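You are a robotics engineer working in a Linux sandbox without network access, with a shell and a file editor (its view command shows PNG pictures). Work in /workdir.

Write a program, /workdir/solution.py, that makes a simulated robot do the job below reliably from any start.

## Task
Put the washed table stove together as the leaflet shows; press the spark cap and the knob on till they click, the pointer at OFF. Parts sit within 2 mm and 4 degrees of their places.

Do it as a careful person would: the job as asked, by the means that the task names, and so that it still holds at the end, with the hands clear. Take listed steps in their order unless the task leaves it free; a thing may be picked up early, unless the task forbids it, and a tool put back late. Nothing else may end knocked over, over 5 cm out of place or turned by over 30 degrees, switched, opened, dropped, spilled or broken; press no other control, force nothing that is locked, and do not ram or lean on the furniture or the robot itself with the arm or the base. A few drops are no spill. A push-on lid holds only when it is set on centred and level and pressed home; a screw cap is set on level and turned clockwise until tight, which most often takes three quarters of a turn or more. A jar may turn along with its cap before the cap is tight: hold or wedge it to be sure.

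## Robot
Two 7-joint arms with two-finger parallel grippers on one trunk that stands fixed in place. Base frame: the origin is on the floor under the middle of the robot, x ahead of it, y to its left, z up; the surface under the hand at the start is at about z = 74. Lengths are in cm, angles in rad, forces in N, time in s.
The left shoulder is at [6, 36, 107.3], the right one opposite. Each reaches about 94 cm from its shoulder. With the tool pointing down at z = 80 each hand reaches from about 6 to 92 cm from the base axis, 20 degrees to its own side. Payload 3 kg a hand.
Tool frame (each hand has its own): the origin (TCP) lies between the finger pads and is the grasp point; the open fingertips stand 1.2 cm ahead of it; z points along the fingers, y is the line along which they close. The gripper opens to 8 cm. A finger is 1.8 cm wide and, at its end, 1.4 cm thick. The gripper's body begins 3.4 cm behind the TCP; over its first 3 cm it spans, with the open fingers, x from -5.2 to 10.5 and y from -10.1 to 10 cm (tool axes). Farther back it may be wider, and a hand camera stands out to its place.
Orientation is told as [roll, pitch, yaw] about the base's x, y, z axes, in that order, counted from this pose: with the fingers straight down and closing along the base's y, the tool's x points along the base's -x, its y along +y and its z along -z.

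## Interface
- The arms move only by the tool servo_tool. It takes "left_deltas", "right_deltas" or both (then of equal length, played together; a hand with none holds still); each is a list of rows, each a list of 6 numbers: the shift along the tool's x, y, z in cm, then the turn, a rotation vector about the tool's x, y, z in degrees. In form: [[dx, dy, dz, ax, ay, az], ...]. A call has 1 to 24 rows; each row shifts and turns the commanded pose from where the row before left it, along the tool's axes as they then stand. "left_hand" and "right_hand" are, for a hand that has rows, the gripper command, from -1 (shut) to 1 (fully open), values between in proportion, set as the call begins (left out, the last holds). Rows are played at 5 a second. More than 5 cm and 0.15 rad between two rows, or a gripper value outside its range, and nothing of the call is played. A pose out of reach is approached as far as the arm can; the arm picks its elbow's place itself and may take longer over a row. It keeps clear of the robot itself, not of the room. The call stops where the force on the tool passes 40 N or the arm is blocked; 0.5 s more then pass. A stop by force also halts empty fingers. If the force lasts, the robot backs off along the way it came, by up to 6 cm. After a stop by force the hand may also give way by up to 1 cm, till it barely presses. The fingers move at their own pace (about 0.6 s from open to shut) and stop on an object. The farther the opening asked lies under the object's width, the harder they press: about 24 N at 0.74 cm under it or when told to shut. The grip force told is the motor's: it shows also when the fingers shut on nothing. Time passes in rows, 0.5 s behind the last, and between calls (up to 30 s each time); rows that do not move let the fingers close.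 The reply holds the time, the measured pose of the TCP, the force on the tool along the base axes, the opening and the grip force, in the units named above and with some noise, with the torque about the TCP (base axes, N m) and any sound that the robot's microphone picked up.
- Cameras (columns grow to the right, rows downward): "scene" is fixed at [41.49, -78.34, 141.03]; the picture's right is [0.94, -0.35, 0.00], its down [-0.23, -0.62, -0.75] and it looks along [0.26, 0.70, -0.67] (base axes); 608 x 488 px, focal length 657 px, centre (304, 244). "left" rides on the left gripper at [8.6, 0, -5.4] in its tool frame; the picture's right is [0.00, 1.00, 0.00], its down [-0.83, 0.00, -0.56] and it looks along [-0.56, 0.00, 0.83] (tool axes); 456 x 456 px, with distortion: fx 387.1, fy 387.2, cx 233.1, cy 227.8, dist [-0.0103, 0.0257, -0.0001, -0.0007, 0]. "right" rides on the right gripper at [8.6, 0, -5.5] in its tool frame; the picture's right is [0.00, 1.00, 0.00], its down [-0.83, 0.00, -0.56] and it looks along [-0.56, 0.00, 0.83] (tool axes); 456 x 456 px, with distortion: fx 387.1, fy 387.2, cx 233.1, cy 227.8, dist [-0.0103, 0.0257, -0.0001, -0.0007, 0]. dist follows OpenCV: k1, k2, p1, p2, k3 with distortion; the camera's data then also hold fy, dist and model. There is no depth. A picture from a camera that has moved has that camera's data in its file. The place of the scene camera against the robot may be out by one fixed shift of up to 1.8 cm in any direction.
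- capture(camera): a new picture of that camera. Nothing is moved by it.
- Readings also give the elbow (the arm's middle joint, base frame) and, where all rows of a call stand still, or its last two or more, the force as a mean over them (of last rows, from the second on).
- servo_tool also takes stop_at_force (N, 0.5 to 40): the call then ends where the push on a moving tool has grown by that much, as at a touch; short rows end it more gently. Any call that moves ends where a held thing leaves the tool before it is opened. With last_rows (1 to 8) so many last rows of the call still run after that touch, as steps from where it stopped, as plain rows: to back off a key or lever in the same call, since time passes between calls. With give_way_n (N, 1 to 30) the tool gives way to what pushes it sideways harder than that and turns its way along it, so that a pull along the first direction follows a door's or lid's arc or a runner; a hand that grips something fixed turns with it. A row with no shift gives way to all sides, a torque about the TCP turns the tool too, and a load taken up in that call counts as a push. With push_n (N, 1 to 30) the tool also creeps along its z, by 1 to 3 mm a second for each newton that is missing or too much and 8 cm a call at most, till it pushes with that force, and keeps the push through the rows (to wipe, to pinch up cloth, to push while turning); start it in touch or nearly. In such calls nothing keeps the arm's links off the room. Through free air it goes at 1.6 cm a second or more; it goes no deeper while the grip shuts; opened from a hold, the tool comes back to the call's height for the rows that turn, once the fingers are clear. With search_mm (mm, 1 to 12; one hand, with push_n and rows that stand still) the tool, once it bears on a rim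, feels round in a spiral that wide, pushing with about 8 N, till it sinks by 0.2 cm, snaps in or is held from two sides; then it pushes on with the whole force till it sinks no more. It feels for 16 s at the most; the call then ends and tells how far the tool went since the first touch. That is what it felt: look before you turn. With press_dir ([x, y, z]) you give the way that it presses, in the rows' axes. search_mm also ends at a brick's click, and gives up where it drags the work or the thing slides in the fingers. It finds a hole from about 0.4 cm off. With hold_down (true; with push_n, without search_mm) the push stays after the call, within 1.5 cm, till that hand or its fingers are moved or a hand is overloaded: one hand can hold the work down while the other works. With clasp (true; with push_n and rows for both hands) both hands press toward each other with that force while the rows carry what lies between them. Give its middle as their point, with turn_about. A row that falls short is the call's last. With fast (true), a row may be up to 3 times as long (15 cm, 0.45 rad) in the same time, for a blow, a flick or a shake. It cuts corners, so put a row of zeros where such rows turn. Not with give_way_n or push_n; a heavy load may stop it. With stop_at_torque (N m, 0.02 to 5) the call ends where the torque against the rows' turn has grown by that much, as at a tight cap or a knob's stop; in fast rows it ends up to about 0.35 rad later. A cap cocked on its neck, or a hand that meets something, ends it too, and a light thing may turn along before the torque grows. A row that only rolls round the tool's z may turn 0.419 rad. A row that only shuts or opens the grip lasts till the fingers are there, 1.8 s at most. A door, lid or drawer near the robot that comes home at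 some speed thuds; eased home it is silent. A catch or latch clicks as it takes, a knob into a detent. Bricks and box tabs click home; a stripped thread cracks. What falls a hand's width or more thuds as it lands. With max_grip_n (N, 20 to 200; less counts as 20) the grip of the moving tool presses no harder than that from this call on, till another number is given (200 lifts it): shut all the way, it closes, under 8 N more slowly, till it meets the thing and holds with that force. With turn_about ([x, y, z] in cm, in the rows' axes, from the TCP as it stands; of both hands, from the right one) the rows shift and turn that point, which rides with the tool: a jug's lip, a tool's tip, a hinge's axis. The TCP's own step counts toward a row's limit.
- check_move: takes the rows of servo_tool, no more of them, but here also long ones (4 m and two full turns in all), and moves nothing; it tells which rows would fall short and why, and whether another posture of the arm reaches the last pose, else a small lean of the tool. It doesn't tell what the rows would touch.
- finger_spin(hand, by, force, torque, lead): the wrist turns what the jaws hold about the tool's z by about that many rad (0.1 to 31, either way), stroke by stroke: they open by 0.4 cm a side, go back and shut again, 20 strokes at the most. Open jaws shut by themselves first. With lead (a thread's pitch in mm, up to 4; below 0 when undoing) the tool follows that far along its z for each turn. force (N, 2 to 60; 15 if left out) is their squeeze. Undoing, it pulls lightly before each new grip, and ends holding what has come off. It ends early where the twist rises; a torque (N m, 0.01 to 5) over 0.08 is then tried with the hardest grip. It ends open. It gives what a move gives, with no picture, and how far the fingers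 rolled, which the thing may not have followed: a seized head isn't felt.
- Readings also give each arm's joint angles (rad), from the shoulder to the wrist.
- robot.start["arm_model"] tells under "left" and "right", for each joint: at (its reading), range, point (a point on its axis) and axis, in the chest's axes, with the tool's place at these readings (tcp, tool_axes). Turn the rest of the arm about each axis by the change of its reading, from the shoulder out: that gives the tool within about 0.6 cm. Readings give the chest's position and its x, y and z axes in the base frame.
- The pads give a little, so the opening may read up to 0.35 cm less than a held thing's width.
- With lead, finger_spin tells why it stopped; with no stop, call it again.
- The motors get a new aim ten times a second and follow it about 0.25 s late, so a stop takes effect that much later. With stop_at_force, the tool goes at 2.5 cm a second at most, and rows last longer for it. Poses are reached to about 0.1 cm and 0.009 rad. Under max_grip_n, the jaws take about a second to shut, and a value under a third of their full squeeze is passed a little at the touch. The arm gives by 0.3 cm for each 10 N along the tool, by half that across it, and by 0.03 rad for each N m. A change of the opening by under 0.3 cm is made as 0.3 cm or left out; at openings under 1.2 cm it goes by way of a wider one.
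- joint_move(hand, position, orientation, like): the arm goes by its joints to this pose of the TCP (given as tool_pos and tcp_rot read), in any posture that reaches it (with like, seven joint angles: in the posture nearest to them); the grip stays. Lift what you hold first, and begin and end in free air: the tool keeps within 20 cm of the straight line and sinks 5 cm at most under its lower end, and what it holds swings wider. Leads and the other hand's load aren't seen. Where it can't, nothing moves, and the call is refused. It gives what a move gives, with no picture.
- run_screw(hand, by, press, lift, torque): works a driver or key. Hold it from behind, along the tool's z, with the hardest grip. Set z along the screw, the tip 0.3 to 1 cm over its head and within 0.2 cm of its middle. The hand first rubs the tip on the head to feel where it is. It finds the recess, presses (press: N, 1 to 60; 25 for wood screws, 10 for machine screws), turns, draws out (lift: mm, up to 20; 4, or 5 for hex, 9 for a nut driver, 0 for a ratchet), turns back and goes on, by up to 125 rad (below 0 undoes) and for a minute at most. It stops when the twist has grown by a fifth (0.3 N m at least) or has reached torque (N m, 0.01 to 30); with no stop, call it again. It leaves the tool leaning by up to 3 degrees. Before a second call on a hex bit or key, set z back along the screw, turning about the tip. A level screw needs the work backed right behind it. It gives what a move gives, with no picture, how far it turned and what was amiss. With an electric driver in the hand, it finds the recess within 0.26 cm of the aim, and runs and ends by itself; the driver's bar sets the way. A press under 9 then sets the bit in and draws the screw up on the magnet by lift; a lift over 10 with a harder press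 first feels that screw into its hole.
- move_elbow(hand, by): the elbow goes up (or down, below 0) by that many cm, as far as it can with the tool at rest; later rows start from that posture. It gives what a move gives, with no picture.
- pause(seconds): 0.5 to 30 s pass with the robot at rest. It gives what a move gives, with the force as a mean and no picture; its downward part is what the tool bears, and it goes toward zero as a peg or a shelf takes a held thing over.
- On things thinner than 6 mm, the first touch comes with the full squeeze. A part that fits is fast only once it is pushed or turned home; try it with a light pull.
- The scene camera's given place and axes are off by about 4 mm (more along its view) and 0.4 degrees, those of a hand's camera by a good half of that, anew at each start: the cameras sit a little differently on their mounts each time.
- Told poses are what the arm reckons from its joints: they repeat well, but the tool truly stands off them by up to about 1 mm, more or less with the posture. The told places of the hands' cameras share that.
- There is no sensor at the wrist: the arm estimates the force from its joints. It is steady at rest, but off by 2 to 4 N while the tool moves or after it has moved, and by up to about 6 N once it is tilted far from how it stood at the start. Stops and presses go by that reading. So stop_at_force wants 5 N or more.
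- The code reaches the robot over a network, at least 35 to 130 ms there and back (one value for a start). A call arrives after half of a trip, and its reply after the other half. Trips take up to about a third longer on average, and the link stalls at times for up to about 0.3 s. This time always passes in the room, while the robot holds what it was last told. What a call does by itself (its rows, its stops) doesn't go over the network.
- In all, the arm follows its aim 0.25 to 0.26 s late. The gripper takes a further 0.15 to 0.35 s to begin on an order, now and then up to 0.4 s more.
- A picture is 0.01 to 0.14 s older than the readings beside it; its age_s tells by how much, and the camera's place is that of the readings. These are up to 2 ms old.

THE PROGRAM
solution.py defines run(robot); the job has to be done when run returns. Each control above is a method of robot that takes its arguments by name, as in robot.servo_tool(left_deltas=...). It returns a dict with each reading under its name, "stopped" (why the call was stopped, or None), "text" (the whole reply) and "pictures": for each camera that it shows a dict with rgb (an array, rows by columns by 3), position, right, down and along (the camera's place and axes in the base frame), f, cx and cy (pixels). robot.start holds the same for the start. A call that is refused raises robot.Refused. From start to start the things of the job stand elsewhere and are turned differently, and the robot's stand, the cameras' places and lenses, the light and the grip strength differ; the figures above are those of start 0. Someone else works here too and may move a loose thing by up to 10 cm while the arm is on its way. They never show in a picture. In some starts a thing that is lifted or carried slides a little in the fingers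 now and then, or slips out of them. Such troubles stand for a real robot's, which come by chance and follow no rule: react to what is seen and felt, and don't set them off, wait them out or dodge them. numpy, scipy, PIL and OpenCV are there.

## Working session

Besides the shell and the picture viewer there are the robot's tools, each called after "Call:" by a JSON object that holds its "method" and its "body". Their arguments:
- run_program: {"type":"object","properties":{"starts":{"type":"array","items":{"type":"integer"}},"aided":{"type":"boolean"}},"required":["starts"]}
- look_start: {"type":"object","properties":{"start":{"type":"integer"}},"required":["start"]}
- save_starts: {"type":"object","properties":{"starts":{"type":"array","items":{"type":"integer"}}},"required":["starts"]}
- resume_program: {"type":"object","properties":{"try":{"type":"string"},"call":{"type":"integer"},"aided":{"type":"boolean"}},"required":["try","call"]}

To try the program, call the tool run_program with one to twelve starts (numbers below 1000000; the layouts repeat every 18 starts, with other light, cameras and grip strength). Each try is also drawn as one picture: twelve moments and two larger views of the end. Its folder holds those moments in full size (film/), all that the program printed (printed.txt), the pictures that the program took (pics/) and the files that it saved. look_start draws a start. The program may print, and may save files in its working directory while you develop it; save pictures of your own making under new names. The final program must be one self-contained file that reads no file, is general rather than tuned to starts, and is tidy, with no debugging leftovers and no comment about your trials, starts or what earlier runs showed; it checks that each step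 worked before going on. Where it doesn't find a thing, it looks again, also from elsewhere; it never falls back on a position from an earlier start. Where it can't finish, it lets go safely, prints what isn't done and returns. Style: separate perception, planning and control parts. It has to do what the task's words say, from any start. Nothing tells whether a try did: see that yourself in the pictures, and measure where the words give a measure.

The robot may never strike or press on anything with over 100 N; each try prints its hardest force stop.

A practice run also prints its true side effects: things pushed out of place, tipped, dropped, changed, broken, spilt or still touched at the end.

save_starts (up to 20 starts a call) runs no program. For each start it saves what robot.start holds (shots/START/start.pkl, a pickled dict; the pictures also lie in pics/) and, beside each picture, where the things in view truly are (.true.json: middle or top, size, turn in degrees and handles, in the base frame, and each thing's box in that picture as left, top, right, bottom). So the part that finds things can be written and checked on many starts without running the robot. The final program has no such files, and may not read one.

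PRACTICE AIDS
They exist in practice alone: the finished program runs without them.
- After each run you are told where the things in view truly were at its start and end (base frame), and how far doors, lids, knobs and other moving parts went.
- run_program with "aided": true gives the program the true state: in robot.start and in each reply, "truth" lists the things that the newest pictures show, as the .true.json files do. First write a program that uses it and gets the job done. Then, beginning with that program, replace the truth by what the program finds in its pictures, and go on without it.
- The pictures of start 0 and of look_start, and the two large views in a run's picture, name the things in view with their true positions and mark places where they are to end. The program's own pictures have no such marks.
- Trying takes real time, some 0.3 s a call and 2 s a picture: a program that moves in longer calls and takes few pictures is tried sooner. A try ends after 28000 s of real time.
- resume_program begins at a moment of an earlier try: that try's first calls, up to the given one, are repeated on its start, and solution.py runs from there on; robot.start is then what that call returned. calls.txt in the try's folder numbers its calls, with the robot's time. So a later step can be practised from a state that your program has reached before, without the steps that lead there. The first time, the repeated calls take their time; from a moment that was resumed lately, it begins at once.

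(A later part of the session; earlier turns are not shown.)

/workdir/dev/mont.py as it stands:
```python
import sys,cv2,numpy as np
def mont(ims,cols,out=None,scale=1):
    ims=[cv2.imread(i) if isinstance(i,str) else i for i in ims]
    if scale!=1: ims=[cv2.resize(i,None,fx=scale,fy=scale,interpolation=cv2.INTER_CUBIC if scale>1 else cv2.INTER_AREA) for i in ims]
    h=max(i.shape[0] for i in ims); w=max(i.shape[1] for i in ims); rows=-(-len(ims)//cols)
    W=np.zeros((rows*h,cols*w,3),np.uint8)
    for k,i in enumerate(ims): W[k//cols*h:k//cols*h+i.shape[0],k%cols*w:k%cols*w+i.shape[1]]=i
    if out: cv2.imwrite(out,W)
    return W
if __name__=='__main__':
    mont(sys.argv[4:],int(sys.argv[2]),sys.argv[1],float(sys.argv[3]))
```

```bash
cd /workdir && cat src/d_planning.py
```

```text
# ======================================================================================
# Planning
# ======================================================================================

FINGERS_DOWN = np.diag([-1.0, 1.0, -1.0, 1.0])
FINGERTIP = 1.2
FINGER = 1.35
CAMERA_PLACE, CAMERA_AXIS = np.array([8.6, 0, -5.45]), np.array([-0.56, 0, 0.83])
HAND_BOXES = np.array([
    [(-2.0, -10.1, -4.9), (2.0, 10.1, -3.4)],
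    [(-3.2, -10.4, -10.0), (3.2, 10.4, -4.9)],
    [(-5.2, -3.0, -11.0), (0.0, 3.0, -4.9)],
    [(2.0, -2.5, -9.5), (11.6, 2.5, -4.0)],
    [(-5.3, -3.5, -29.0), (5.3, 3.5, -10.0)],
    [(-3.5, -5.3, -29.0), (3.5, 5.3, -10.0)],
])
LEAST_GAP = 0.45


def hand_pose(position, yaw, lean=0.0, roll=0.0):
    """At yaw 0 the camera is on the robot's side; a positive lean points the fingers away from it."""
    return shifted(spin(yaw) @ pose_of(turn=(roll, -lean, 0)) @ FINGERS_DOWN, position)


def finger_boxes(opening):
    return np.array([np.sort([(-0.95, side * opening / 2, back), (0.95, side * (opening / 2 + thick), front)], 0)
                     for side in (-1, 1)
                     for back, front, thick in ((-0.1, FINGERTIP, 1.4), (-1.4, -0.1, 1.95), (-3.4, -1.4, 2.5))])


def corners_of(boxes):
    return np.array([corner for low, high in boxes for corner in itertools.product(*zip(low, high))])


def box_gap(points, boxes):
    outside = np.maximum(np.maximum(boxes[:, None, 0] - points, points - boxes[:, None, 1]), 0)
    return np.sqrt((outside ** 2).sum(2).min(initial=100))


@functools.lru_cache(maxsize=32)
def skin_of(shape):
    return shape.skin(0.7)


class Room:
    """What the hands keep clear of. The fingers, but not the hand, may touch the thing that is handled."""

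    def __init__(self, floor, wall, things, handled=()):
        self.floor, self.wall, self.things = floor, wall, things
        self.points, self.handled = (
            np.vstack([np.zeros((0, 3))] + [carry(pose, skin_of(shape)) for shape, pose in group])
            for group in (things, handled))

    def handling(self, shape, pose):
        return Room(self.floor, self.wall, self.things, [(shape, pose)])

    def gap(self, tool, opening, load=None, landing=False):
        """The hand's distance from everything. Landing fingers may come as near as they like from above."""
        fingers = finger_boxes(opening)
        hand_corners, finger_corners = carry(tool, corners_of(HAND_BOXES)), carry(tool, corners_of(fingers))
        low, high = (end(np.vstack([hand_corners, finger_corners]), axis=0) for end in (np.min, np.max))
        near = self.points[((self.points > low - 3) & (self.points < high + 3)).all(1)]
        gaps = [self.wall - high[0], hand_corners[:, 2].min() - self.floor,
                box_gap(carry(inverse(tool), np.vstack([near, self.handled])), HAND_BOXES)]
        if landing:
            near = near[near[:, 2] > finger_corners[:, 2].min()]
        else:
            gaps.append(low[2] - self.floor)
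        gaps.append((2 if landing else 1) * box_gap(carry(inverse(tool), near), fingers))
        if load:
            part, in_hand = load
            local = carry(inverse(tool @ in_hand), self.points)
            beside = np.maximum(np.hypot(local[:, 0], local[:, 1]) - part.radius, 0)
            beyond = np.maximum(np.maximum(-local[:, 2], local[:, 2] - part.height), 0)
            gaps += [np.hypot(beside, beyond).min(), (tool @ in_hand)[2, 3] - self.floor]
        return min(gaps)


@dataclass(frozen=True, eq=False)
class Reach:
    """What one arm can do: its wrist lies behind the tool and beside its axis."""
    shoulder: np.ndarray
    roll_range: tuple

    def bearing(self, position):
        return np.arctan2(position[1] - self.shoulder[1], position[0] - self.shoulder[0])

    def stretch(self, tool):
        axis = tool[:3, 2]
        towards = self.shoulder - (tool[:3, 3] - 20.7 * axis)
        return np.linalg.norm(towards - 8.8 * unit(towards - (towards @ axis) * axis))

    def attitude(self, tool):
        """The tool's tilt as a rotation vector, and its yaw as the wrist has to turn to get there."""
        upright = tool @ FINGERS_DOWN
        tilt = unit(np.cross(UP, upright[:3, 2])) * tilt_of(upright)
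        middle = self.bearing(tool[:3, 3]) + np.mean(self.roll_range)
        return tilt, middle + wrapped(heading(pose_of(turn=-tilt) @ upright) - middle)

    def effort(self, tool):
        """How awkward the pose is; infinite if it is out of reach."""
        tilt, yaw = self.attitude(tool)
        roll, stretch = yaw - self.bearing(tool[:3, 3]), self.stretch(tool)
        if stretch > 71.2 or not self.roll_range[0] + 0.2 < roll < self.roll_range[1] - 0.2:
            return np.inf
        return 0.25 * (abs(roll) + abs(yaw)) + 14 * np.linalg.norm(tilt) + 0.03 * stretch + 0.4 * max(stretch - 68, 0)

    def steps(self, start, end, stride, turn=0.135):
        """Poses at even steps from after the start up to the end."""
        (tilt, yaw), (end_tilt, end_yaw) = self.attitude(start), self.attitude(end)
        shift = end[:3, 3] - start[:3, 3]
        angle = np.hypot(end_yaw - yaw, np.linalg.norm(end_tilt - tilt)) * (1 + 0.3 * np.linalg.norm(end_tilt - tilt))
        count = int(max(np.linalg.norm(shift) / stride, angle / turn)) + 1
        return [shifted(pose_of(turn=tilt + share * (end_tilt - tilt)) @ hand_pose(0, yaw + share * (end_yaw - yaw)),
                        start[:3, 3] + share * shift) for share in np.arange(1, count + 1) / count]


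def easiest(options, penalty):
    """Of options given as (effort, choice), the one with the least effort plus penalty, and that sum."""
    best, least = None, np.inf
    for effort, choice in sorted(options, key=lambda option: option[0]):
        if effort >= least:
            break
        total = effort + penalty(choice)
        if total < least:
            best, least = choice, total
    return best, least


def crowding(room, tool, opening, rise):
    """A penalty for coming down onto the pose close to other things; infinite if the hand does not fit."""
    gap = room.gap(tool, opening, landing=True)
    for height in (rise / 2, rise):
        if gap > LEAST_GAP:
            gap = min(gap, room.gap(raised(tool, height), opening, landing=True))
    return np.inf if gap < LEAST_GAP else 3 * max(1 / gap - 0.5, 0)


def plan_view(reach, room, target, distance, attitudes):
    """A pose from which the camera looks at the target, at the first attitude that is free."""
    for attitude in attitudes:
        tool = hand_pose(0, *attitude)
        eye = target - distance * tool[:3, :3] @ CAMERA_AXIS
        tool = shifted(tool, eye - tool[:3, :3] @ CAMERA_PLACE)
        if np.isfinite(reach.effort(tool)) and room.gap(tool, 8) > 2.5:
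            return tool
    return None


def hover_height(part):
    return max(part.height - part.grip.tip, 0) + 2.8


SEAT_HOVER = 4.5


def grasp_on(part, turn, lean, flank):
    """The tool's pose in the part's frame."""
    height = part.grip.tip + FINGERTIP * np.cos(lean) + 0.9 * abs(np.sin(lean))
    return spin(turn) @ hand_pose((0, flank * part.grip.offset, height), 0, lean)


def plan_setting(reach, room, part, in_hand, place, period):
    """The tool's pose for setting the held part down at a place, where it may be turned by the period."""
    room = room.handling(part.shape, place)
    tools = [place @ spin(turn) @ inverse(in_hand) for turn in np.arange(0, 6.2, period or np.pi / 12)]
    return easiest([(reach.effort(tool), tool) for tool in tools],
                   lambda tool: crowding(room, tool, max(part.grip.free, part.grip.width), SEAT_HOVER))


def lined_up(tool, in_hand, place, period):
    """The tool's pose, turned as little as may be, that brings the held part exactly to the place."""
    turn = heading(inverse(place) @ tool @ in_hand)
    return place @ spin(turn - wrapped(turn, period) if period else turn) @ inverse(in_hand)


def plan_grasp(reaches, room, part, pose, place, period):
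    """The arm and the grasp with which the part can be taken where it is and set down at the place."""
    turns = np.pi / 4 + np.arange(4) * np.pi / 2 if part is SUPPORT else np.arange(24) * np.pi / 12
    leans = (0, 0.12, -0.12, 0.24, -0.24, -0.45, -0.65, -0.85) if part.grip.leans else (0,)
    grasps = [grasp_on(part, *choice) for choice in itertools.product(turns, leans, (1, -1)[:1 + (part is DISH)])]
    around = room.handling(part.shape, pose)

    def penalty(choice):
        side, grasp = choice
        taking = crowding(around, pose @ grasp, max(part.grip.ready, part.grip.width), hover_height(part))
        if not np.isfinite(taking):
            return taking
        return taking + plan_setting(reaches[side], room, part, inverse(grasp), place, period)[1] - 1.5

    return easiest([(reaches[side].effort(pose @ grasp) + 1.5, (side, grasp)) for side in reaches for grasp in grasps],
                   penalty)[0]


def plan_route(reach, room, start, end, opening, load=None):
    """Waypoints that lift the hand, take it across as low as is safe and lower it; None if there is no way."""
    def clear(waypoints, margin):
        return all(reach.stretch(pose) < 71.6 and room.gap(pose, opening, load) > margin
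                   for first, second in zip(waypoints, waypoints[1:])
                   for pose in reach.steps(first, second, 2 * margin + 0.2))

    def ways_out(pose):
        margin = min(0.8 * room.gap(pose, opening, load), 0.8)
        for back, aside in ((0, 0), (7, 0), (0, -5), (0, 5), (14, 0), (7, -7), (7, 7), (16, -7), (16, 7), (24, 0)):
            bend = shifted(pose, (0, aside, 0))
            way = [pose] + [bend] * bool(aside) + [shifted(bend, (-back, 0, 0))] * bool(back)
            if clear(way, margin):
                yield way, margin

    pairs = itertools.product(ways_out(start), list(ways_out(end)))
    for (out, out_margin), (back, back_margin) in sorted(pairs, key=lambda pair: len(pair[0][0]) + len(pair[1][0])):
        for lift in (0, 1.5, 3, 5, 7, 9, 12, 16):
            level = max(out[-1][2, 3], back[-1][2, 3]) + lift
            first, last = (raised(pose, level - pose[2, 3]) for pose in (out[-1], back[-1]))
            if clear([first, last], 1.3) and clear([out[-1], first], out_margin) \
                    and clear([back[-1], last], back_margin):
                return out[1:] + [first, last] + back[::-1]
    return None
```

```bash
cd /workdir && cat src/e_control.py; cat dev/build.sh dev/debug_tail.py dev/load.py
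```

```text
# ======================================================================================
# Control
# ======================================================================================

class Unfinished(Exception):
    """The job cannot go on; the text says why."""


class Arm:
    """One arm with its gripper and camera."""
    GUARD = 7

    def __init__(self, robot, side):
        self.robot, self.side = robot, side
        start, model = robot.start, robot.start["arm_model"][side]
        shoulder = np.array(start["chest position"]) + np.array(model["point"][0]) @ np.array(start["chest axes"])
        self.reach = Reach(shoulder, tuple(model["range"][-1]))
        self.clicked = False
        self._read(start)
        self.aim, self.asked = self.pose, self.opening
        self.mount = inverse(self.pose) @ camera_pose(start["pictures"][side])
        self.mount_error = np.eye(4)

    def _read(self, reply):
        turn = Rotation.from_euler("xyz", reply[f"{self.side}_tcp_rot"]).as_matrix()
        self.pose = pose_of(reply[f"{self.side}_tool_pos"], turn) @ FINGERS_DOWN
        self.opening = reply[f"{self.side}_grip_width"]
        self.clicked |= any(word in line for line in reply["text"].splitlines() if line.startswith("heard")
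                            for word in ("snap", "click"))

    def _servo(self, rows, **options):
        """Plays the rows; tells whether they ran to their end."""
        for first in range(0, len(rows), 24):
            reply = self.robot.servo_tool(**{f"{self.side}_deltas": rows[first:first + 24]}, **options)
            self._read(reply)
            if reply["stopped"]:
                self.aim = self.pose
                return False
        return True

    def picture(self, data=None):
        data = data or self.robot.capture(camera=self.side)["pictures"][self.side]
        return Picture(data, camera_pose(data) @ inverse(self.mount), self.opening, self.mount_error)

    def follow(self, waypoints, stride=2.5, **options):
        """Moves the aim through the waypoints, with a halt at each so that no corner is cut."""
        rows = []
        for waypoint in waypoints:
            if np.abs(waypoint - self.aim).max() < 1e-3:
                continue
            rows += [[0.0] * 6] * bool(rows)
            for pose in self.reach.steps(self.aim, waypoint, stride):
                step, self.aim = inverse(self.aim) @ pose, pose
                rows.append([*step[:3, 3].tolist(), *np.degrees(turn_between(np.eye(4), step)).tolist()])
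        return self._servo(rows, **options)

    def go(self, target, guarded=True):
        """A short straight move that allows for how far the tool now stands off its aim."""
        change = np.concatenate([target[:3, 3] - self.pose[:3, 3], turn_between(self.pose, target)])
        return self.follow([nudged(self.aim, change)], 0.5, **({"stop_at_force": self.GUARD} if guarded else {}))

    def settle(self, target):
        for _ in range(4):
            miss = np.abs(target[:3, 3] - self.pose[:3, 3])
            if miss[:2].max() < 0.035 and miss[2] < 0.06 and np.linalg.norm(turn_between(self.pose, target)) < 0.006:
                break
            if not self.go(target):
                return False
        return True

    def lower(self, target, entry):
        """Comes down onto the target, lined up before the last stretch; tells whether it got there."""
        if all(self.go(raised(target, entry + height)) for height in (1.0, 0.6)) \
                and self.settle(raised(target, entry + 0.25)):
            self.go(target)
        return self.pose[2, 3] - target[2, 3] < 0.2

    def rise(self, height):
        return self.follow([raised(self.aim, height)], 1.2)

    def set_opening(self, opening):
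        if abs(opening - self.asked) > 0.05:
            self.asked = opening
            self._servo([[0.0] * 6] * 5, **{f"{self.side}_hand": opening / 4 - 1})

    def push_down(self, force):
        self._servo([[0.0] * 6] * 8, push_n=force)
        self.aim = self.pose


class Fitter:
    """Keeps track of where everything is and fits the parts one by one."""

    def __init__(self, robot):
        self.robot = robot
        self.arms = {side: Arm(robot, side) for side in ("left", "right")}
        self.reaches = {side: arm.reach for side, arm in self.arms.items()}
        self.stove_for = {}   # the stove's pose as each arm reckons it
        self.leaflet = None
        self.loose = {}       # poses in the base frame
        self.fitted = {}      # poses in the stove's frame
        self.cleared = []     # places on the table from which parts were taken

    # ----- what is known

    @property
    def stove(self):
        return self.stove_for["right"]

    @property
    def floor(self):
        return self.stove[2, 3] - PLATE_HEIGHT

    def on_stove(self, but=None):
        return [(part.shape, pose) for part, pose in self.fitted.items() if part is not but]

    def things(self, but=None):
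        return [(STOVE, self.stove), (LEAFLET, self.leaflet),
                *[(shape, self.stove @ pose) for shape, pose in self.on_stove(but)],
                *[(part.shape, pose) for part, pose in self.loose.items() if part is not but]]

    def room(self, but=None):
        wall = carry(self.leaflet, [(12.9, -21, 0), (12.9, 21, 0)])[:, 0].max()
        return Room(self.floor, wall, self.things(but))

    def seat(self, side, part):
        """Where the part is to be let go: on the stove's axis, as far as the part below allows."""
        place = np.array(part.seat, float) + (0, 0, part.fall + 0.08 * part.clicks)
        if part in RESTS_ON:
            astray = self.fitted[RESTS_ON[part]][:2, 3]
            place[:2] = astray - (0 if part.fall else np.clip(astray, -0.04, 0.04))
        return self.stove_for[side] @ pose_of(place, (0, 0, OFF if part is KNOB else 0))

    # ----- getting about

    def travel(self, arm, end, load=None, but=None):
        """Takes the hand to the pose by a free way; tells whether it got there."""
        self.park_others(arm)
        return self._route(arm, end, load, but)

    def _route(self, arm, end, load=None, but=None):
        route = plan_route(arm.reach, self.room(but), arm.aim, end, arm.opening, load)
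        if route is None:
            raise Unfinished(f"the {arm.side} hand finds no free way")
        return arm.follow(route)

    def park(self, arm):
        rest = hand_pose((38, 1.25 * arm.reach.shoulder[1], 102), 0)
        if np.abs(arm.aim - rest).max() > 0.5:
            self._route(arm, rest)

    def look(self, arm, target, distance, attitudes=None):
        """A picture of the target, or None if the arm cannot get a view of it."""
        yaw = arm.reach.bearing(target) / 2
        attitudes = attitudes or [(yaw + turn, lean) for lean in (0, 0.25, 0.5) for turn in (0, 0.6, -0.6)]
        tool = plan_view(arm.reach, self.room(), np.asarray(target, float), distance, attitudes)
        return arm.picture() if tool is not None and self.travel(arm, tool) else None

    def nearer_arm(self, place):
        return self.arms["left" if place[1] > self.stove[1, 3] else "right"]

    # ----- finding things

    def survey(self):
        pictures = [arm.picture(self.robot.start["pictures"][side]) for side, arm in self.arms.items()]
        found = find_stove(pictures, TABLE + PLATE_HEIGHT)
        for side, y in (("left", 18), ("right", -18), ("left", 8), ("right", -8), ("left", 40), ("right", -40)):
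            if found and found.backing > 0.55 and found.count > 180:
                break
            arm, other = self.arms[side], self.arms["right" if side == "left" else "left"]
            other.follow([hand_pose((38, 1.25 * other.reach.shoulder[1], 108), 0)])
            arm.follow([hand_pose((45, y, 108), 0)])
            pictures.append(arm.picture())
            found = find_stove(pictures[-1:], TABLE + PLATE_HEIGHT)
        else:
            raise Unfinished("the stove is not to be seen")
        self.stove_for = dict.fromkeys(self.arms, found.pose)
        self.leaflet = find_leaflet(pictures, found.pose).pose
        wide = []
        for arm in self.arms.values():
            self.calibrate(arm)
            side = np.sign(arm.reach.shoulder[1])
            wide += [self.look(arm, carry(self.stove, (x, side * y, -PLATE_HEIGHT)), 42)
                     for x, y in ((9, 20), (-7, 26))]
        wide = [picture for picture in wide if picture]
        leaflet = find_leaflet(wide, self.stove)
        note("leaflet", leaflet.pose[:3, 3], heading(leaflet.pose), leaflet.backing)
        self.leaflet = leaflet.pose
        self.loose = find_parts(LEAFLET_ORDER, wide, self.floor, self.things(), {})
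        for part in LEAFLET_ORDER:
            if part not in self.loose:
                self.search(part, self.stove[:3, 3])

    def calibrate(self, arm):
        """Works out how the camera sits on the hand from several views of the stove."""
        stove, pictures = self.stove_for[arm.side], []
        yaw = arm.reach.bearing(stove[:3, 3]) / 2
        for x, distance, turn, lean, roll in ((-5, 27, 0, 0, 0), (-3, 17, 1.1, 0, 0), (-4, 18, 0, 0.35, 0),
                                              (-3, 17, -1.1, 0, 0), (-6, 20, 0, -0.15, 0.3)):
            attitudes = [(yaw + share * turn, lean + extra, share * roll) for extra in (0, 0.15) for share in (1, 0.6)]
            pictures.append(self.look(arm, carry(stove, (x, 0, 0)), distance, attitudes))
        found, arm.mount_error = calibrate([picture for picture in pictures if picture], stove)
        note("calibrated", arm.side, found.pose[:3, 3], turn_between(np.eye(4), found.pose), found.backing,
             arm.mount_error[:3, 3], turn_between(np.eye(4), arm.mount_error), sum(map(bool, pictures)))
        if found.backing < BORNE_OUT:
            raise Unfinished("the stove cannot be made out from near by")
        self.stove_for[arm.side] = found.pose

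    def search(self, part, near):
        """Looks for the part all over the table, nearest places first."""
        self.loose.pop(part, None)
        spots = [carry(self.stove, (x, y, -PLATE_HEIGHT)) for x in (-12, 2, 16) for y in (-32, -17, 0, 17, 34)]
        for spot in sorted(spots, key=lambda spot: np.linalg.norm((spot - near)[:2])):
            picture = self.look(self.nearer_arm(spot), spot, 36)
            if picture and self.spot(part, picture):
                return
        raise Unfinished(f"the {part.name} is not to be found")

    def spot(self, part, picture):
        known = {other: pose for other, pose in self.loose.items() if other is not part}
        found = find_parts([part], [picture], self.floor, self.things(part), known)
        self.loose.update(found)
        return bool(found)

    def check_stove(self, arm, picture, load):
        """Corrects the stove's pose by a near picture; tells whether the stove is where it was."""
        stove = self.stove_for[arm.side]
        others = self.on_stove() + [(shape, inverse(stove) @ pose) for shape, pose in load]
        found = locate(STOVE, np.eye(4), [picture.within(stove)], offsets_within((0.3, 0.1), (0.3, 0.1)),
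                       np.array([0.05, 0.05, 0.01, 0, 0, 0.002]), others, tries=2)
        note("stove", found.pose[:3, 3], heading(found.pose), found.backing, found.count)
        if found.count > 30 and found.backing > BORNE_OUT:
            self.stove_for[arm.side] = stove @ found.pose

    # ----- handling parts

    def take(self, arm, part, grasp):
        """Picks the part up; gives its pose in the tool's frame, or None if it is not in the hand."""
        grip, pose = part.grip, self.loose[part]
        self.park_others(arm)
        arm.set_opening(grip.ready)
        self.travel(arm, raised(pose @ grasp, hover_height(part)))
        picture = arm.picture()
        guess = raised(pose, self.stove_for[arm.side][2, 3] - PLATE_HEIGHT - pose[2, 3])
        seen = sight_standing(part, guess, picture, self.things(part))
        if seen is None:
            if not self.spot(part, picture):
                self.search(part, pose[:3, 3])
            return None
        self.loose[part] = seen
        tool = (seen if part is SUPPORT else shifted(pose, seen[:3, 3] - pose[:3, 3])) @ grasp
        if arm.lower(tool, part.height - grip.tip):
            arm.set_opening(grip.hold)
            note("grip", part.name, arm.pose[:3, 3] - tool[:3, 3], arm.opening)
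            if self.holds(arm, part):
                in_hand = inverse(arm.pose) @ seen
                in_hand[1, 3] = inverse(grasp)[1, 3]
                self.cleared.append(self.loose.pop(part)[:3, 3])
                arm.rise(2.5)
                return sight_held(part, in_hand, arm.picture())
            arm.set_opening(grip.ready)
        arm.follow([raised(tool, hover_height(part))], 1.2)
        return None

    def park_others(self, arm):
        for other in self.arms.values():
            if other is not arm:
                self.park(other)

    @staticmethod
    def holds(arm, part):
        return abs(arm.opening - part.grip.width) < min(0.4, 0.6 * part.grip.width)

    def put_on_seat(self, arm, part, in_hand):
        """Carries the held part over its seat, lowers it and lets go."""
        for attempt in range(4):
            tool, _ = plan_setting(arm.reach, self.room(), part, in_hand, self.seat(arm.side, part), part.period)
            if tool is None:
                raise Unfinished(f"the hand cannot set the {part.name} down")
            self.travel(arm, raised(tool, SEAT_HOVER - part.fall), (part, in_hand))
            picture = arm.picture()
            in_hand = sight_held(part, in_hand, picture) if self.holds(arm, part) else None
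            if in_hand is None:
                return False
            self.check_stove(arm, picture, [(part.shape, picture.tool @ in_hand)])
            tool = lined_up(tool, in_hand, self.seat(arm.side, part), part.period)
            arrived = arm.lower(tool, part.entry)
            note("set", part.name, arrived, arm.pose[:3, 3] - tool[:3, 3], turn_between(tool, arm.pose))
            if arrived:
                arm.set_opening(part.grip.free)
                arm.rise(SEAT_HOVER)
                return True
            arm.follow([raised(tool, SEAT_HOVER - part.fall)], 1.2)
        raise Unfinished(f"the {part.name} does not go into its seat")

    def inspect(self, arm, part):
        """Measures how the part lies at its seat, from where the hand stands."""
        pose = sight_seated(part, arm.picture().within(self.stove_for[arm.side]), [(STOVE, np.eye(4))] + self.on_stove(part))
        if pose is not None:
            self.fitted[part] = pose
        return pose

    def press(self, arm, part):
        """Presses the part on with the shut fingertips until it clicks."""
        top = self.stove_for[arm.side] @ self.fitted[part] @ pose_of((0, 0, part.height + FINGERTIP))
        tools = [hand_pose(top[:3, 3], yaw) for yaw in np.arange(24) * np.pi / 12]
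        room = self.room(part)
        tool, _ = easiest([(arm.reach.effort(tool), tool) for tool in tools], lambda tool: crowding(room, tool, 0, 2))
        arm.set_opening(0)
        self.travel(arm, raised(tool, 2.5))
        arm.lower(raised(tool, -0.1), 0.3)
        for force in (22, 30, 30):
            if not arm.clicked:
                arm.push_down(force)
                note("push", force, arm.pose[:3, 3] - tool[:3, 3], arm.clicked)
        arm.rise(3.5)

    def fit_part(self, part):
        for _ in range(6):
            choice = plan_grasp(self.reaches, self.room(part), part, self.loose[part], self.seat("right", part), part.period)
            if choice is None:
                raise Unfinished(f"no hand can get at the {part.name}")
            arm = self.arms[choice[0]]
            note("plan", part.name, arm.side, arm.reach.attitude(self.loose[part] @ choice[1]))
            arm.clicked = False
            in_hand = self.take(arm, part, choice[1])
            if in_hand is None:
                if part not in self.loose:
                    self.search(part, arm.pose[:3, 3])
                continue
            if not self.put_on_seat(arm, part, in_hand) or self.inspect(arm, part) is None:
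                self.search(part, arm.pose[:3, 3])
                continue
            if part.clicks:
                self.press(arm, part)
                self.inspect(arm, part)
            return
        raise Unfinished(f"the {part.name} could not be fitted")


def run(robot):
    fitter = Fitter(robot)
    try:
        fitter.survey()
        for part in LEAFLET_ORDER:
            fitter.fit_part(part)
        for arm in fitter.arms.values():
            fitter.park(arm)
    except Unfinished as reason:
        print("Not done:", reason)
#!/bin/bash
# build.sh [extra files]: development build
cd /workdir; cat src/[a-e]_*.py dev/debug_tail.py "$@" > solution.py; python3 -c "import ast;ast.parse(open('solution.py').read())"


# ---- development only
import pickle as _pickle, time as _time
np.set_printoptions(precision=3, suppress=True, linewidth=200)
_state = dict(n=0, truth={}, t=0)
def note(*words):
    print(f"[{_state['t']:.0f}s p{_state['n'] - 1}]", *[round(float(w), 3) if isinstance(w, (float, np.floating)) else w for w in words])
_picture = Arm.picture
def _saving_picture(self, data=None):
    if data is None:
        rep = self.robot.capture(camera=self.side); data = rep["pictures"][self.side]
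        for t in rep.get("truth", []): _state['truth'][t['name']] = t
    p = _picture(self, data)
    ok, png = cv2.imencode('.png', data['rgb'])
    _pickle.dump(dict(data={k: v for k, v in data.items() if k != 'rgb'}, png=png, tool=p.tool, opening=self.opening, mount=self.mount_error, side=self.side, truth=dict(_state['truth'])), open(f"p{_state['n']:03d}.pkl", 'wb'))
    _state['n'] += 1
    return p
Arm.picture = _saving_picture
_read0 = Arm._read
def _read1(self, reply):
    _read0(self, reply); _state['t'] = reply['time_s']
    heard = [l for l in reply['text'].splitlines() if 'heard' in l]
    if reply['stopped'] or heard: note('  reply', self.side, self.pose[:3, 3], reply[self.side + '_ft_force'], self.opening, (reply['stopped'] or '')[:110], heard)
Arm._read = _read1
import sys,pickle,json,time,glob
sys.path.insert(0,'/workdir/dev')
from mont import mont
for f in sorted(glob.glob('/workdir/src/[a-e]_*.py')): exec(compile(open(f).read(),f,'exec'))
np.set_printoptions(precision=2,suppress=True,linewidth=170)
TRUE={'blue spill dish':DISH,'burner body':BODY,'small brass crown':SMALL_CROWN,'small flame disc':DISC,'large brass crown':LARGE_CROWN,'black flame ring':RING,'pan support':SUPPORT,'chrome bezel':BEZEL,'red spark cap':CAP,'stove knob':KNOB}
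def tool_of(rep,h): return pose_of(rep[h+'_tool_pos'],Rotation.from_euler('xyz',rep[h+'_tcp_rot']).as_matrix()@np.diag([-1.,1,-1]))
def truth0(s):
    d={}
    for c in ['scene','left','right']:
        for t in json.load(open(f'/workdir/shots/{s%18}/pics/000_{c}.true.json'))['things']: d[t['name']]=t
    return d
def start_pics(s):
    st=pickle.load(open(f'/workdir/shots/{s}/start.pkl','rb'))
    return [Picture(st['pictures'][h],tool_of(st,h),8,np.eye(4)) for h in('left','right')]
def rgb_of(p): return np.clip(np.exp(p.tones)-25,0,255)
def draw(p,items,size=456,crop=False,gamma=0.7):
    im=(255*(rgb_of(p)/255.)**gamma).astype(np.uint8)[:,:,::-1].copy(); U=[]
    im=(im*(0.6+0.4*p.open_view[...,None])).astype(np.uint8)
    for it in items:
        shape,pose=it[:2]; oth=it[2] if len(it)>2 else ()
        for _,pts,px,n,off,cl in edge_matches(shape,pose,[p],oth,3): U+=[(u,(abs(o)<1)&(c>0.2)) for u,o,c in zip(px,off,cl)]
    c=np.array([228,228.]); s=size/456
    if crop and U:
        q=np.array([u for u,_ in U]); lo=q.min(0)-10; hi=q.max(0)+10; c=(lo+hi)/2; s=size/(hi-lo).max()
    M=np.array([[-s,0,size/2+s*c[0]],[0,-s,size/2+s*c[1]]]); im=cv2.warpAffine(im,M,(size,size),flags=cv2.INTER_CUBIC)
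    for u,g in U: cv2.circle(im,tuple(np.round((M[:,:2]@u+M[:,2])*16).astype(int)),12,(0,255,0) if g else (0,0,255),-1,cv2.LINE_AA,4)
    return im
def note(*w): print(*[round(float(x),3) if isinstance(x,(float,np.floating)) else x for x in w])
def pic(run,n):
    d=pickle.load(open(glob.glob(f'/workdir/runs/{run}*')[0]+f'/p{n:03d}.pkl','rb')); data=dict(d['data'],rgb=cv2.imdecode(d['png'],1))
    p=Picture(data,d['tool'],d['opening'],d['mount']); p.truth=d['truth']; p.side=d['side']; return p
REACH={'left':Reach(np.array([6,36,107.3]),(-3.648,2.077)),'right':Reach(np.array([6,-36,107.3]),(-2.077,3.648))}
def layout(s):
    T=truth0(s); st=pose_of(np.array(T['table stove']['centre'])+[2.5,0,1.5])
    if 'stove leaflet' in T: t=T['stove leaflet']; L=pose_of((t['centre'][0],t['centre'][1],74),(0,0,np.radians(t['yaw']+90)))@pose_of((-6.6,0,0))
    else: L=find_leaflet(start_pics(s),st).pose
    loose={p:pose_of((*T[n]['centre'][:2],74),(0,0,np.radians(T[n]['yaw']-90))) for n,p in TRUE.items() if n in T}
    return st,L,loose
_cal=pickle.load(open('/workdir/dev/cal0.pkl','rb'))
_st0=pickle.load(open('/workdir/shots/0/start.pkl','rb'))
def oldpic(path,h,opening=8):
    d=pickle.load(open('/workdir/runs/'+path+'.pkl','rb'))['pic']; m=inverse(tool_of(_st0,h))@camera_pose(_st0['pictures'][h])
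    c=np.array([_cal[h[0]+str(i)] for i in range(6)])
    return Picture(d,camera_pose(d)@inverse(m),opening,pose_of(c[:3],c[3:]))
def refine_shape(make,params,groups,steps=(0.03,0.015,0.007),sweeps=3,sig=0.5):
    """groups: list of [pose, pictures, freedom, others]; coordinate ascent on the mean edge strength along the model"""
    for g in groups:
        for p in g[1]:
            if not hasattr(p,'G'):
                t=cv2.GaussianBlur(np.sqrt(np.exp(p.tones)),(0,0),sig); p.G=(cv2.Scharr(t,-1,1,0,scale=1/16),cv2.Scharr(t,-1,0,1,scale=1/16))
    def cost(q):
        sh=make(q); tot=0; n=0
        for pose,pics,fr,oth in groups:
            for _,pts,px,nm,off,cl in edge_matches(sh,pose,pics,oth,2.5):
                tot+=(cl/(1+(off/0.7)**2)).sum(); n+=len(cl)
        return tot/n
    for st in steps:
        for it in range(sweeps):
            for g in groups: g[0]=fit(make(params),g[0],g[1],g[2],g[3],(3,2,1.5)).pose
            best=cost(params)
            for k in params:
                for d in(-1,1):
                    q=dict(params); q[k]+=d*st; c=cost(q)
                    if c>best: best,params=c,q; break
    print({k:round(v,3) for k,v in params.items()},round(best,3)); return params
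```

View /workdir/start0/pics/000_scene.png

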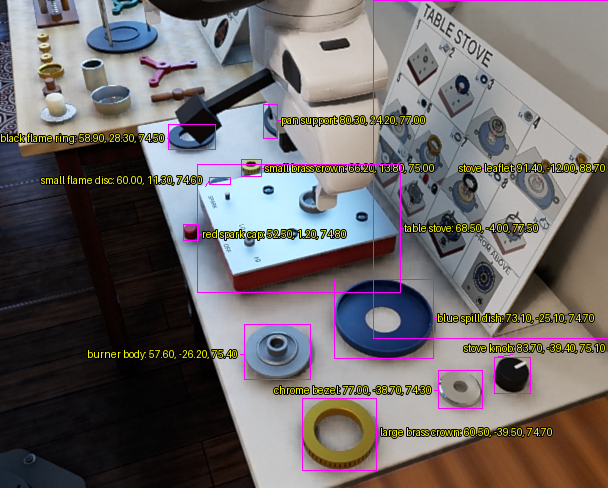

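```bash
cd /workdir && ls runs runs/011* | head -80; cat runs/011*/printed.txt | cut -c1-220; cat dev/u2.py; cat dev/mont.py
```

```text
runs:
002_start0
003_start0
004_start0
005_start0
006_start0
007_start0
008_start0
009_start0
010_start0
011_start1

runs/011_start1:
calls.txt
film
film.png
p000.pkl
p001.pkl
p002.pkl
p003.pkl
p004.pkl
p005.pkl
p006.pkl
p007.pkl
p008.pkl
p009.pkl
p010.pkl
p011.pkl
p012.pkl
p013.pkl
p014.pkl
p015.pkl
p016.pkl
p017.pkl
p018.pkl
p019.pkl
p020.pkl
p021.pkl
p022.pkl
p023.pkl
p024.pkl
p025.pkl
p026.pkl
p027.pkl
p028.pkl
p029.pkl
p030.pkl
p031.pkl
p032.pkl
p033.pkl
p034.pkl
p035.pkl
p036.pkl
p037.pkl
p038.pkl
p039.pkl
p040.pkl
p041.pkl
p042.pkl
p043.pkl
p044.pkl
p045.pkl
p046.pkl
p047.pkl
p048.pkl
p049.pkl
p050.pkl
p051.pkl
p052.pkl
p053.pkl
p054.pkl
p055.pkl
p056.pkl
p057.pkl
p058.pkl
pics
printed.txt
solution.py
[21s p6] calibrated left [61.004 11.048 79.071] [0.002 0.001 0.   ] 0.733 [-0.036 -0.038  0.023] [ 0.005 -0.001 -0.003] 5
[50s p13] calibrated right [61.008 10.973 78.959] [-0.     0.001 -0.008] 0.748 [ 0.19  -0.094 -0.124] [-0.    -0.006  0.007] 5
[58s p15] leaflet [75.603  0.35  73.948] -0.018 0.572
[58s p15] plan spill dish right (array([0., 0., 0.]), np.float64(5.551115123125783e-17))
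[70s p16] standing spill dish [65.468 -9.329 74.022] 0.857 181
[79s p16] grip spill dish [ 0.012 -0.061  0.038] 0.22
[81s p17] held spill dish [-0.073  6.448  1.814] [ 0.015 -0.012  0.   ] 0.509 79 slid [-0.164  6.469  1.825] [-0.002 -0.001 -0.   ] 0.878
[84s p18] held spill dish [-0.162  6.462  1.842] [0.003 0.001 0.   ] 0.871 80 slid [-0.174  6.466  1.855] [ 0.004 -0.001  0.   ] 0.883
[84s p18] stove [-0.095  0.259 -0.001] 0.0 0.297 103
[89s p18] set spill dish True [0.008 0.075 0.068] [-0.001 -0.003  0.001]
[92s p19] seated spill dish [0.012 0.052 0.008] 0.819 162 perched [-0.018  0.053  0.053] 0.002 0.826
[92s p19] plan burner body right (array([0., 0., 0.]), np.float64(0.5235987755982987))
[98s p20] standing burner body [46.148 -7.67  74.004] 0.881 433
[107s p20] grip burner body [ 0.042 -0.05  -0.084] 2.54
[108s p21] held burner body [-0.006  0.034  3.314] [-0.003  0.003 -0.   ] 0.862 261 slid [-0.006  0.035  3.313] [-0.003  0.003  0.   ] 0.862
[112s p22] held burner body [-0.002  0.033  3.314] [0.    0.001 0.   ] 0.849 261 slid [-0.002  0.033  3.314] [ 0.     0.001 -0.   ] 0.849
[112s p22] stove [-0.012  0.043  0.012] -0.001 0.572 261
[119s p22] set burner body True [ 0.022 -0.01   0.034] [ 0.006 -0.005  0.008]
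[122s p23] seated burner body [0.043 0.011 0.019] 0.861 438 perched [0.019 0.008 0.054] 0.001 0.871
[122s p23] plan small crown left (array([0., 0., 0.]), np.float64(-1.3089969389957474))
[139s p24] standing small crown [46.393 24.173 74.072] 0.083 153
[139s p24] plan small crown left (array([0., 0., 0.]), np.float64(-1.3089969389957479))
[141s p25] standing small crown [49.426 29.212 74.052] 0.823 154
[149s p25] grip small crown [-0.046  0.038  0.038] 3.18
[150s p26] held small crown [-0.091  0.028  2.072] [ 0.001 -0.001  0.   ] 0.786 113 slid [-0.078  0.029  2.064] [0. 0. 0.] 0.791
[154s p27] held small crown [-0.064  0.032  2.062] [-0.002  0.003 -0.   ] 0.828 112 slid [-0.042  0.032  2.049] [-0.002  0.005  0.   ] 0.833
[154s p27] stove [-0.041 -0.053  0.011] 0.003 0.816 273
[161s p27] set small crown True [ 0.046 -0.002  0.017] [-0.    -0.004 -0.004]
[165s p28] seated small crown [ 0.024 -0.037 -0.001] 0.82 153 perched [ 0.04  -0.042 -0.016] 0.004 0.819
[165s p28] plan flame disc left (array([0., 0., 0.]), np.float64(2.220446049250313e-16))
[172s p29] standing flame disc [59.47  47.101 74.044] 0.967 65
[181s p29] grip flame disc [-0.01   0.019 -0.024] 3.65
[182s p30] held flame disc [-0.1    0.036  1.453] [-0.002  0.002 -0.   ] 0.96 45 slid [-0.059  0.037  1.425] [-0.003  0.007 -0.   ] 0.962
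[187s p31] held flame disc [-0.088  0.036  1.446] [ 0.001  0.001 -0.   ] 0.877 45 slid [-0.075  0.036  1.437] [ 0.001  0.002 -0.   ] 0.878
[187s p31] stove [-0.019  0.001  0.013] 0.004 0.816 294
[193s p31] set flame disc True [0.012 0.007 0.   ] [-0.003  0.001 -0.008]
[196s p32] seated flame disc [0.    0.021 0.002] 0.856 66 perched [-0.005  0.019  0.021] 0.006 0.874
[196s p32] plan large crown right (array([0., 0., 0.]), np.float64(1.1102230246251565e-16))
[209s p33] standing large crown [ 47.615 -27.823  74.017] 0.486 216
[220s p33] grip large crown [-0.015  0.053  0.003] 2.93
[221s p34] held large crown [0.093 0.039 2.178] [-0.001  0.004  0.   ] 0.856 159 slid [0.096 0.039 2.176] [-0.001  0.005  0.   ] 0.857
[226s p35] held large crown [0.101 0.046 2.17 ] [-0.003  0.002 -0.   ] 0.816 159 slid [0.102 0.046 2.169] [-0.003  0.002 -0.   ] 0.817
[226s p35] stove [0.035 0.051 0.005] 0.0 0.563 197
[230s p35] set large crown True [-0.032  0.025 -0.037] [ 0.002  0.001 -0.003]
[233s p36] seated large crown [-0.003 -0.054  0.008] 0.834 201 perched [-0.032 -0.057  0.065] 0.004 0.83
[233s p36] plan flame ring left (array([0., 0., 0.]), np.float64(-1.1102230246251565e-16))
[248s p37] standing flame ring [50.631 36.578 74.023] 0.855 202
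[261s p37] grip flame ring [-0.021  0.012  0.017] 1.93
[263s p38] held flame ring [-0.063  0.038  1.902] [ 0.     0.002 -0.   ] 0.925 143 slid [-0.064  0.038  1.901] [ 0.     0.001 -0.   ] 0.926
[267s p39] held flame ring [-0.062  0.039  1.9  ] [-0. -0.  0.] 0.85 143 slid [-0.062  0.039  1.9  ] [-0. -0.  0.] 0.852
[267s p39] stove [0.029 0.015 0.01 ] -0.004 0.813 189
[274s p39] set flame ring True [-0.003 -0.045  0.026] [ 0.002 -0.005  0.002]
[277s p40] seated flame ring [ 0.092  0.001 -0.01 ] 0.593 214 perched [ 0.127  0.018 -0.117] 0.004 0.748
[277s p40] plan pan support left (array([0., 0., 0.]), np.float64(-0.6280626047263209))
[284s p41] standing pan support [73.858 36.402 74.019] 0.762 411
[296s p41] grip pan support [ 0.002 -0.002 -0.079] 3.61
[297s p42] held pan support [-0.124  0.027  5.946] [-0.003  0.001  0.001] 0.819 215 slid [-0.121  0.028  5.938] [-0.003  0.002  0.001] 0.829
[302s p43] held pan support [-0.117  0.032  5.934] [ 0.001  0.002 -0.   ] 0.841 217 slid [-0.117  0.032  5.933] [ 0.001  0.002 -0.   ] 0.841
[302s p43] stove [0.048 0.045 0.017] -0.002 0.806 207
[310s p43] set pan support True [-0.034 -0.039  0.014] [-0.006 -0.001 -0.001]
[313s p44] seated pan support [-0.106  0.012 -0.021] 0.805 434 perched [-0.104  0.01  -0.032] 0.001 0.801
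[313s p44] plan bezel right (array([0., 0., 0.]), np.float64(0.0))
[334s p45] standing bezel [ 48.256 -18.071  74.057] 0.735 167
[341s p45] grip bezel [0.054 0.041 0.003] 5.05
[342s p46] held bezel [0.032 0.049 1.316] [-0.002  0.003 -0.   ] 0.699 130 slid [0.072 0.048 1.286] [-0.002  0.008  0.   ] 0.718
[346s p47] held bezel [0.043 0.034 1.314] [ 0.001 -0.    -0.   ] 0.785 129 slid [0.033 0.033 1.321] [ 0.001 -0.001 -0.   ] 0.783
[346s p47] stove [ 0.008 -0.1   -0.003] 0.002 0.695 151
[351s p47]   reply right [49.19  5.82 80.4 ] [-0.9, -1.5, 3.8] 5.0 stopped in row 2 (right hand): the force on the tool changed by as much as was asked; the commanded pose now l []
[351s p47] set bezel True [-0.066 -0.015  0.102] [ 0.001 -0.005 -0.   ]
[354s p48] seated bezel [0.006 0.055 0.008] 0.644 154 perched [-0.057  0.001  0.136] 0.002 0.754
[354s p48] plan spark cap left (array([0., 0., 0.]), np.float64(-1.5707963267948968))
[369s p49] standing spark cap [51.394 25.42  74.075] 0.776 97
[378s p49] grip spark cap [ 0.006  0.05  -0.005] 2.06
[379s p50] held spark cap [-0.107  0.035  1.789] [-0.001 -0.    -0.   ] 0.854 54 slid [-0.103  0.035  1.787] [-0.001  0.    -0.   ] 0.855
[382s p51] held spark cap [-0.097  0.041  1.781] [-0.002 -0.001 -0.   ] 0.897 54 slid [-0.088  0.043  1.773] [-0.003 -0.001  0.   ] 0.897
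[382s p51] stove [-0.047  0.014 -0.013] -0.0 0.718 203
[389s p51] set spark cap True [ 0.035 -0.016  0.002] [ 0.003  0.005 -0.003]
[393s p52] seated spark cap [ 0.046  0.05  -0.001] 0.85 100 perched [ 0.065  0.04  -0.032] 0.005 0.864
[406s p52]   reply left [49.04 16.85 82.12] [-6.1, 3.6, 22.2] 0.0  ['heard: snap']
[406s p52] push 22 [ 0.013 -0.071 -0.116] True
[407s p53] seated spark cap [ 0.027  0.012 -0.003] 0.836 98 perched [ 0.087  0.01  -0.077] 0.001 0.852
[407s p53] plan knob right (array([0., 0., 0.]), np.float64(-1.8774229521677985))
[421s p54] standing knob [ 67.94  -22.679  73.956] 0.625 82
[430s p54] grip knob [ 0.02   0.009 -0.016] 3.84
[431s p55] held knob [-0.073 -0.026  1.881] [-0.002 -0.001  0.   ] 0.128 38 slid [-0.244  0.031  1.757] [ 0.005 -0.083 -0.   ] 0.641
[438s p56] held knob [-0.184  0.053  1.764] [-0.001  0.008  0.   ] 0.53 37 slid [-0.148  0.027  1.782] [0.008 0.038 0.   ] 0.649
[438s p56] stove [-0.015  0.009  0.001] -0.0 0.637 161
[445s p56] set knob True [ 0.019 -0.004  0.14 ] [ 0.003  0.001 -0.003]
[449s p57] seated knob [ 0.134  0.136 -0.001] 0.495 84 perched [-0.042 -0.029  0.201] 0.073 0.677
[460s p57] push 22 [ 0.093  0.023 -0.046] False
[462s p57]   reply right [49.27  5.58 83.16] [-10.6, -7.7, 30.4] 0.0  ['heard: snap']
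[462s p57] push 30 [ 0.083  0.003 -0.146] True
[464s p58] seated knob [0.02  0.02  0.002] 0.544 76 perched [-0.092  0.035  0.106] 0.052 0.658
from load import *
for s in map(int,sys.argv[1:]):
    st,L,loose=layout(s); F=Fitter.__new__(Fitter); F.stove_for=dict(left=st,right=st); F.leaflet=L; F.loose=loose; F.fitted={}; t=time.time(); out=[]
    for p in LEAFLET_ORDER:
        if p in loose:
            c=plan_grasp(REACH,F.room(p),p,loose[p],F.seat('right',p),p.period)
            if c is None: out.append('NONE')
            else:
                R=REACH[c[0]]; tool=loose[p]@c[1]; tl,yw=R.attitude(tool); put,_=plan_setting(R,F.room(p),p,inverse(c[1]),F.seat('right',p),p.period)
                r1=plan_route(R,F.room(),hand_pose((38,1.25*R.shoulder[1],102),0),raised(tool,hover_height(p)),p.grip.ready)
                r2=plan_route(R,F.room(p),raised(tool,2.5),raised(put,SEAT_HOVER-p.fall),p.grip.width,(p,inverse(c[1])))
                out.append(f"{c[0][0]}{np.degrees(yw):.0f}/{np.degrees(np.linalg.norm(tl)):.0f}>{np.degrees(R.attitude(put)[1]):.0f} g{F.room(p).gap(tool,max(p.grip.ready,p.grip.width),landing=True):.1f}"+('' if r1 else '!1')+('' if r2 else '!2'))
            loose.pop(p)
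        F.fitted[p]=pose_of(p.seat)
    print(s,' | '.join(out),round(time.time()-t,1))
import sys,cv2,numpy as np
def mont(ims,cols,out=None,scale=1):
    ims=[cv2.imread(i) if isinstance(i,str) else i for i in ims]
    if scale!=1: ims=[cv2.resize(i,None,fx=scale,fy=scale,interpolation=cv2.INTER_CUBIC if scale>1 else cv2.INTER_AREA) for i in ims]
    h=max(i.shape[0] for i in ims); w=max(i.shape[1] for i in ims); rows=-(-len(ims)//cols)
    W=np.zeros((rows*h,cols*w,3),np.uint8)
    for k,i in enumerate(ims): W[k//cols*h:k//cols*h+i.shape[0],k%cols*w:k%cols*w+i.shape[1]]=i
    if out: cv2.imwrite(out,W)
    return W
if __name__=='__main__':
    mont(sys.argv[4:],int(sys.argv[2]),sys.argv[1],float(sys.argv[3]))
```

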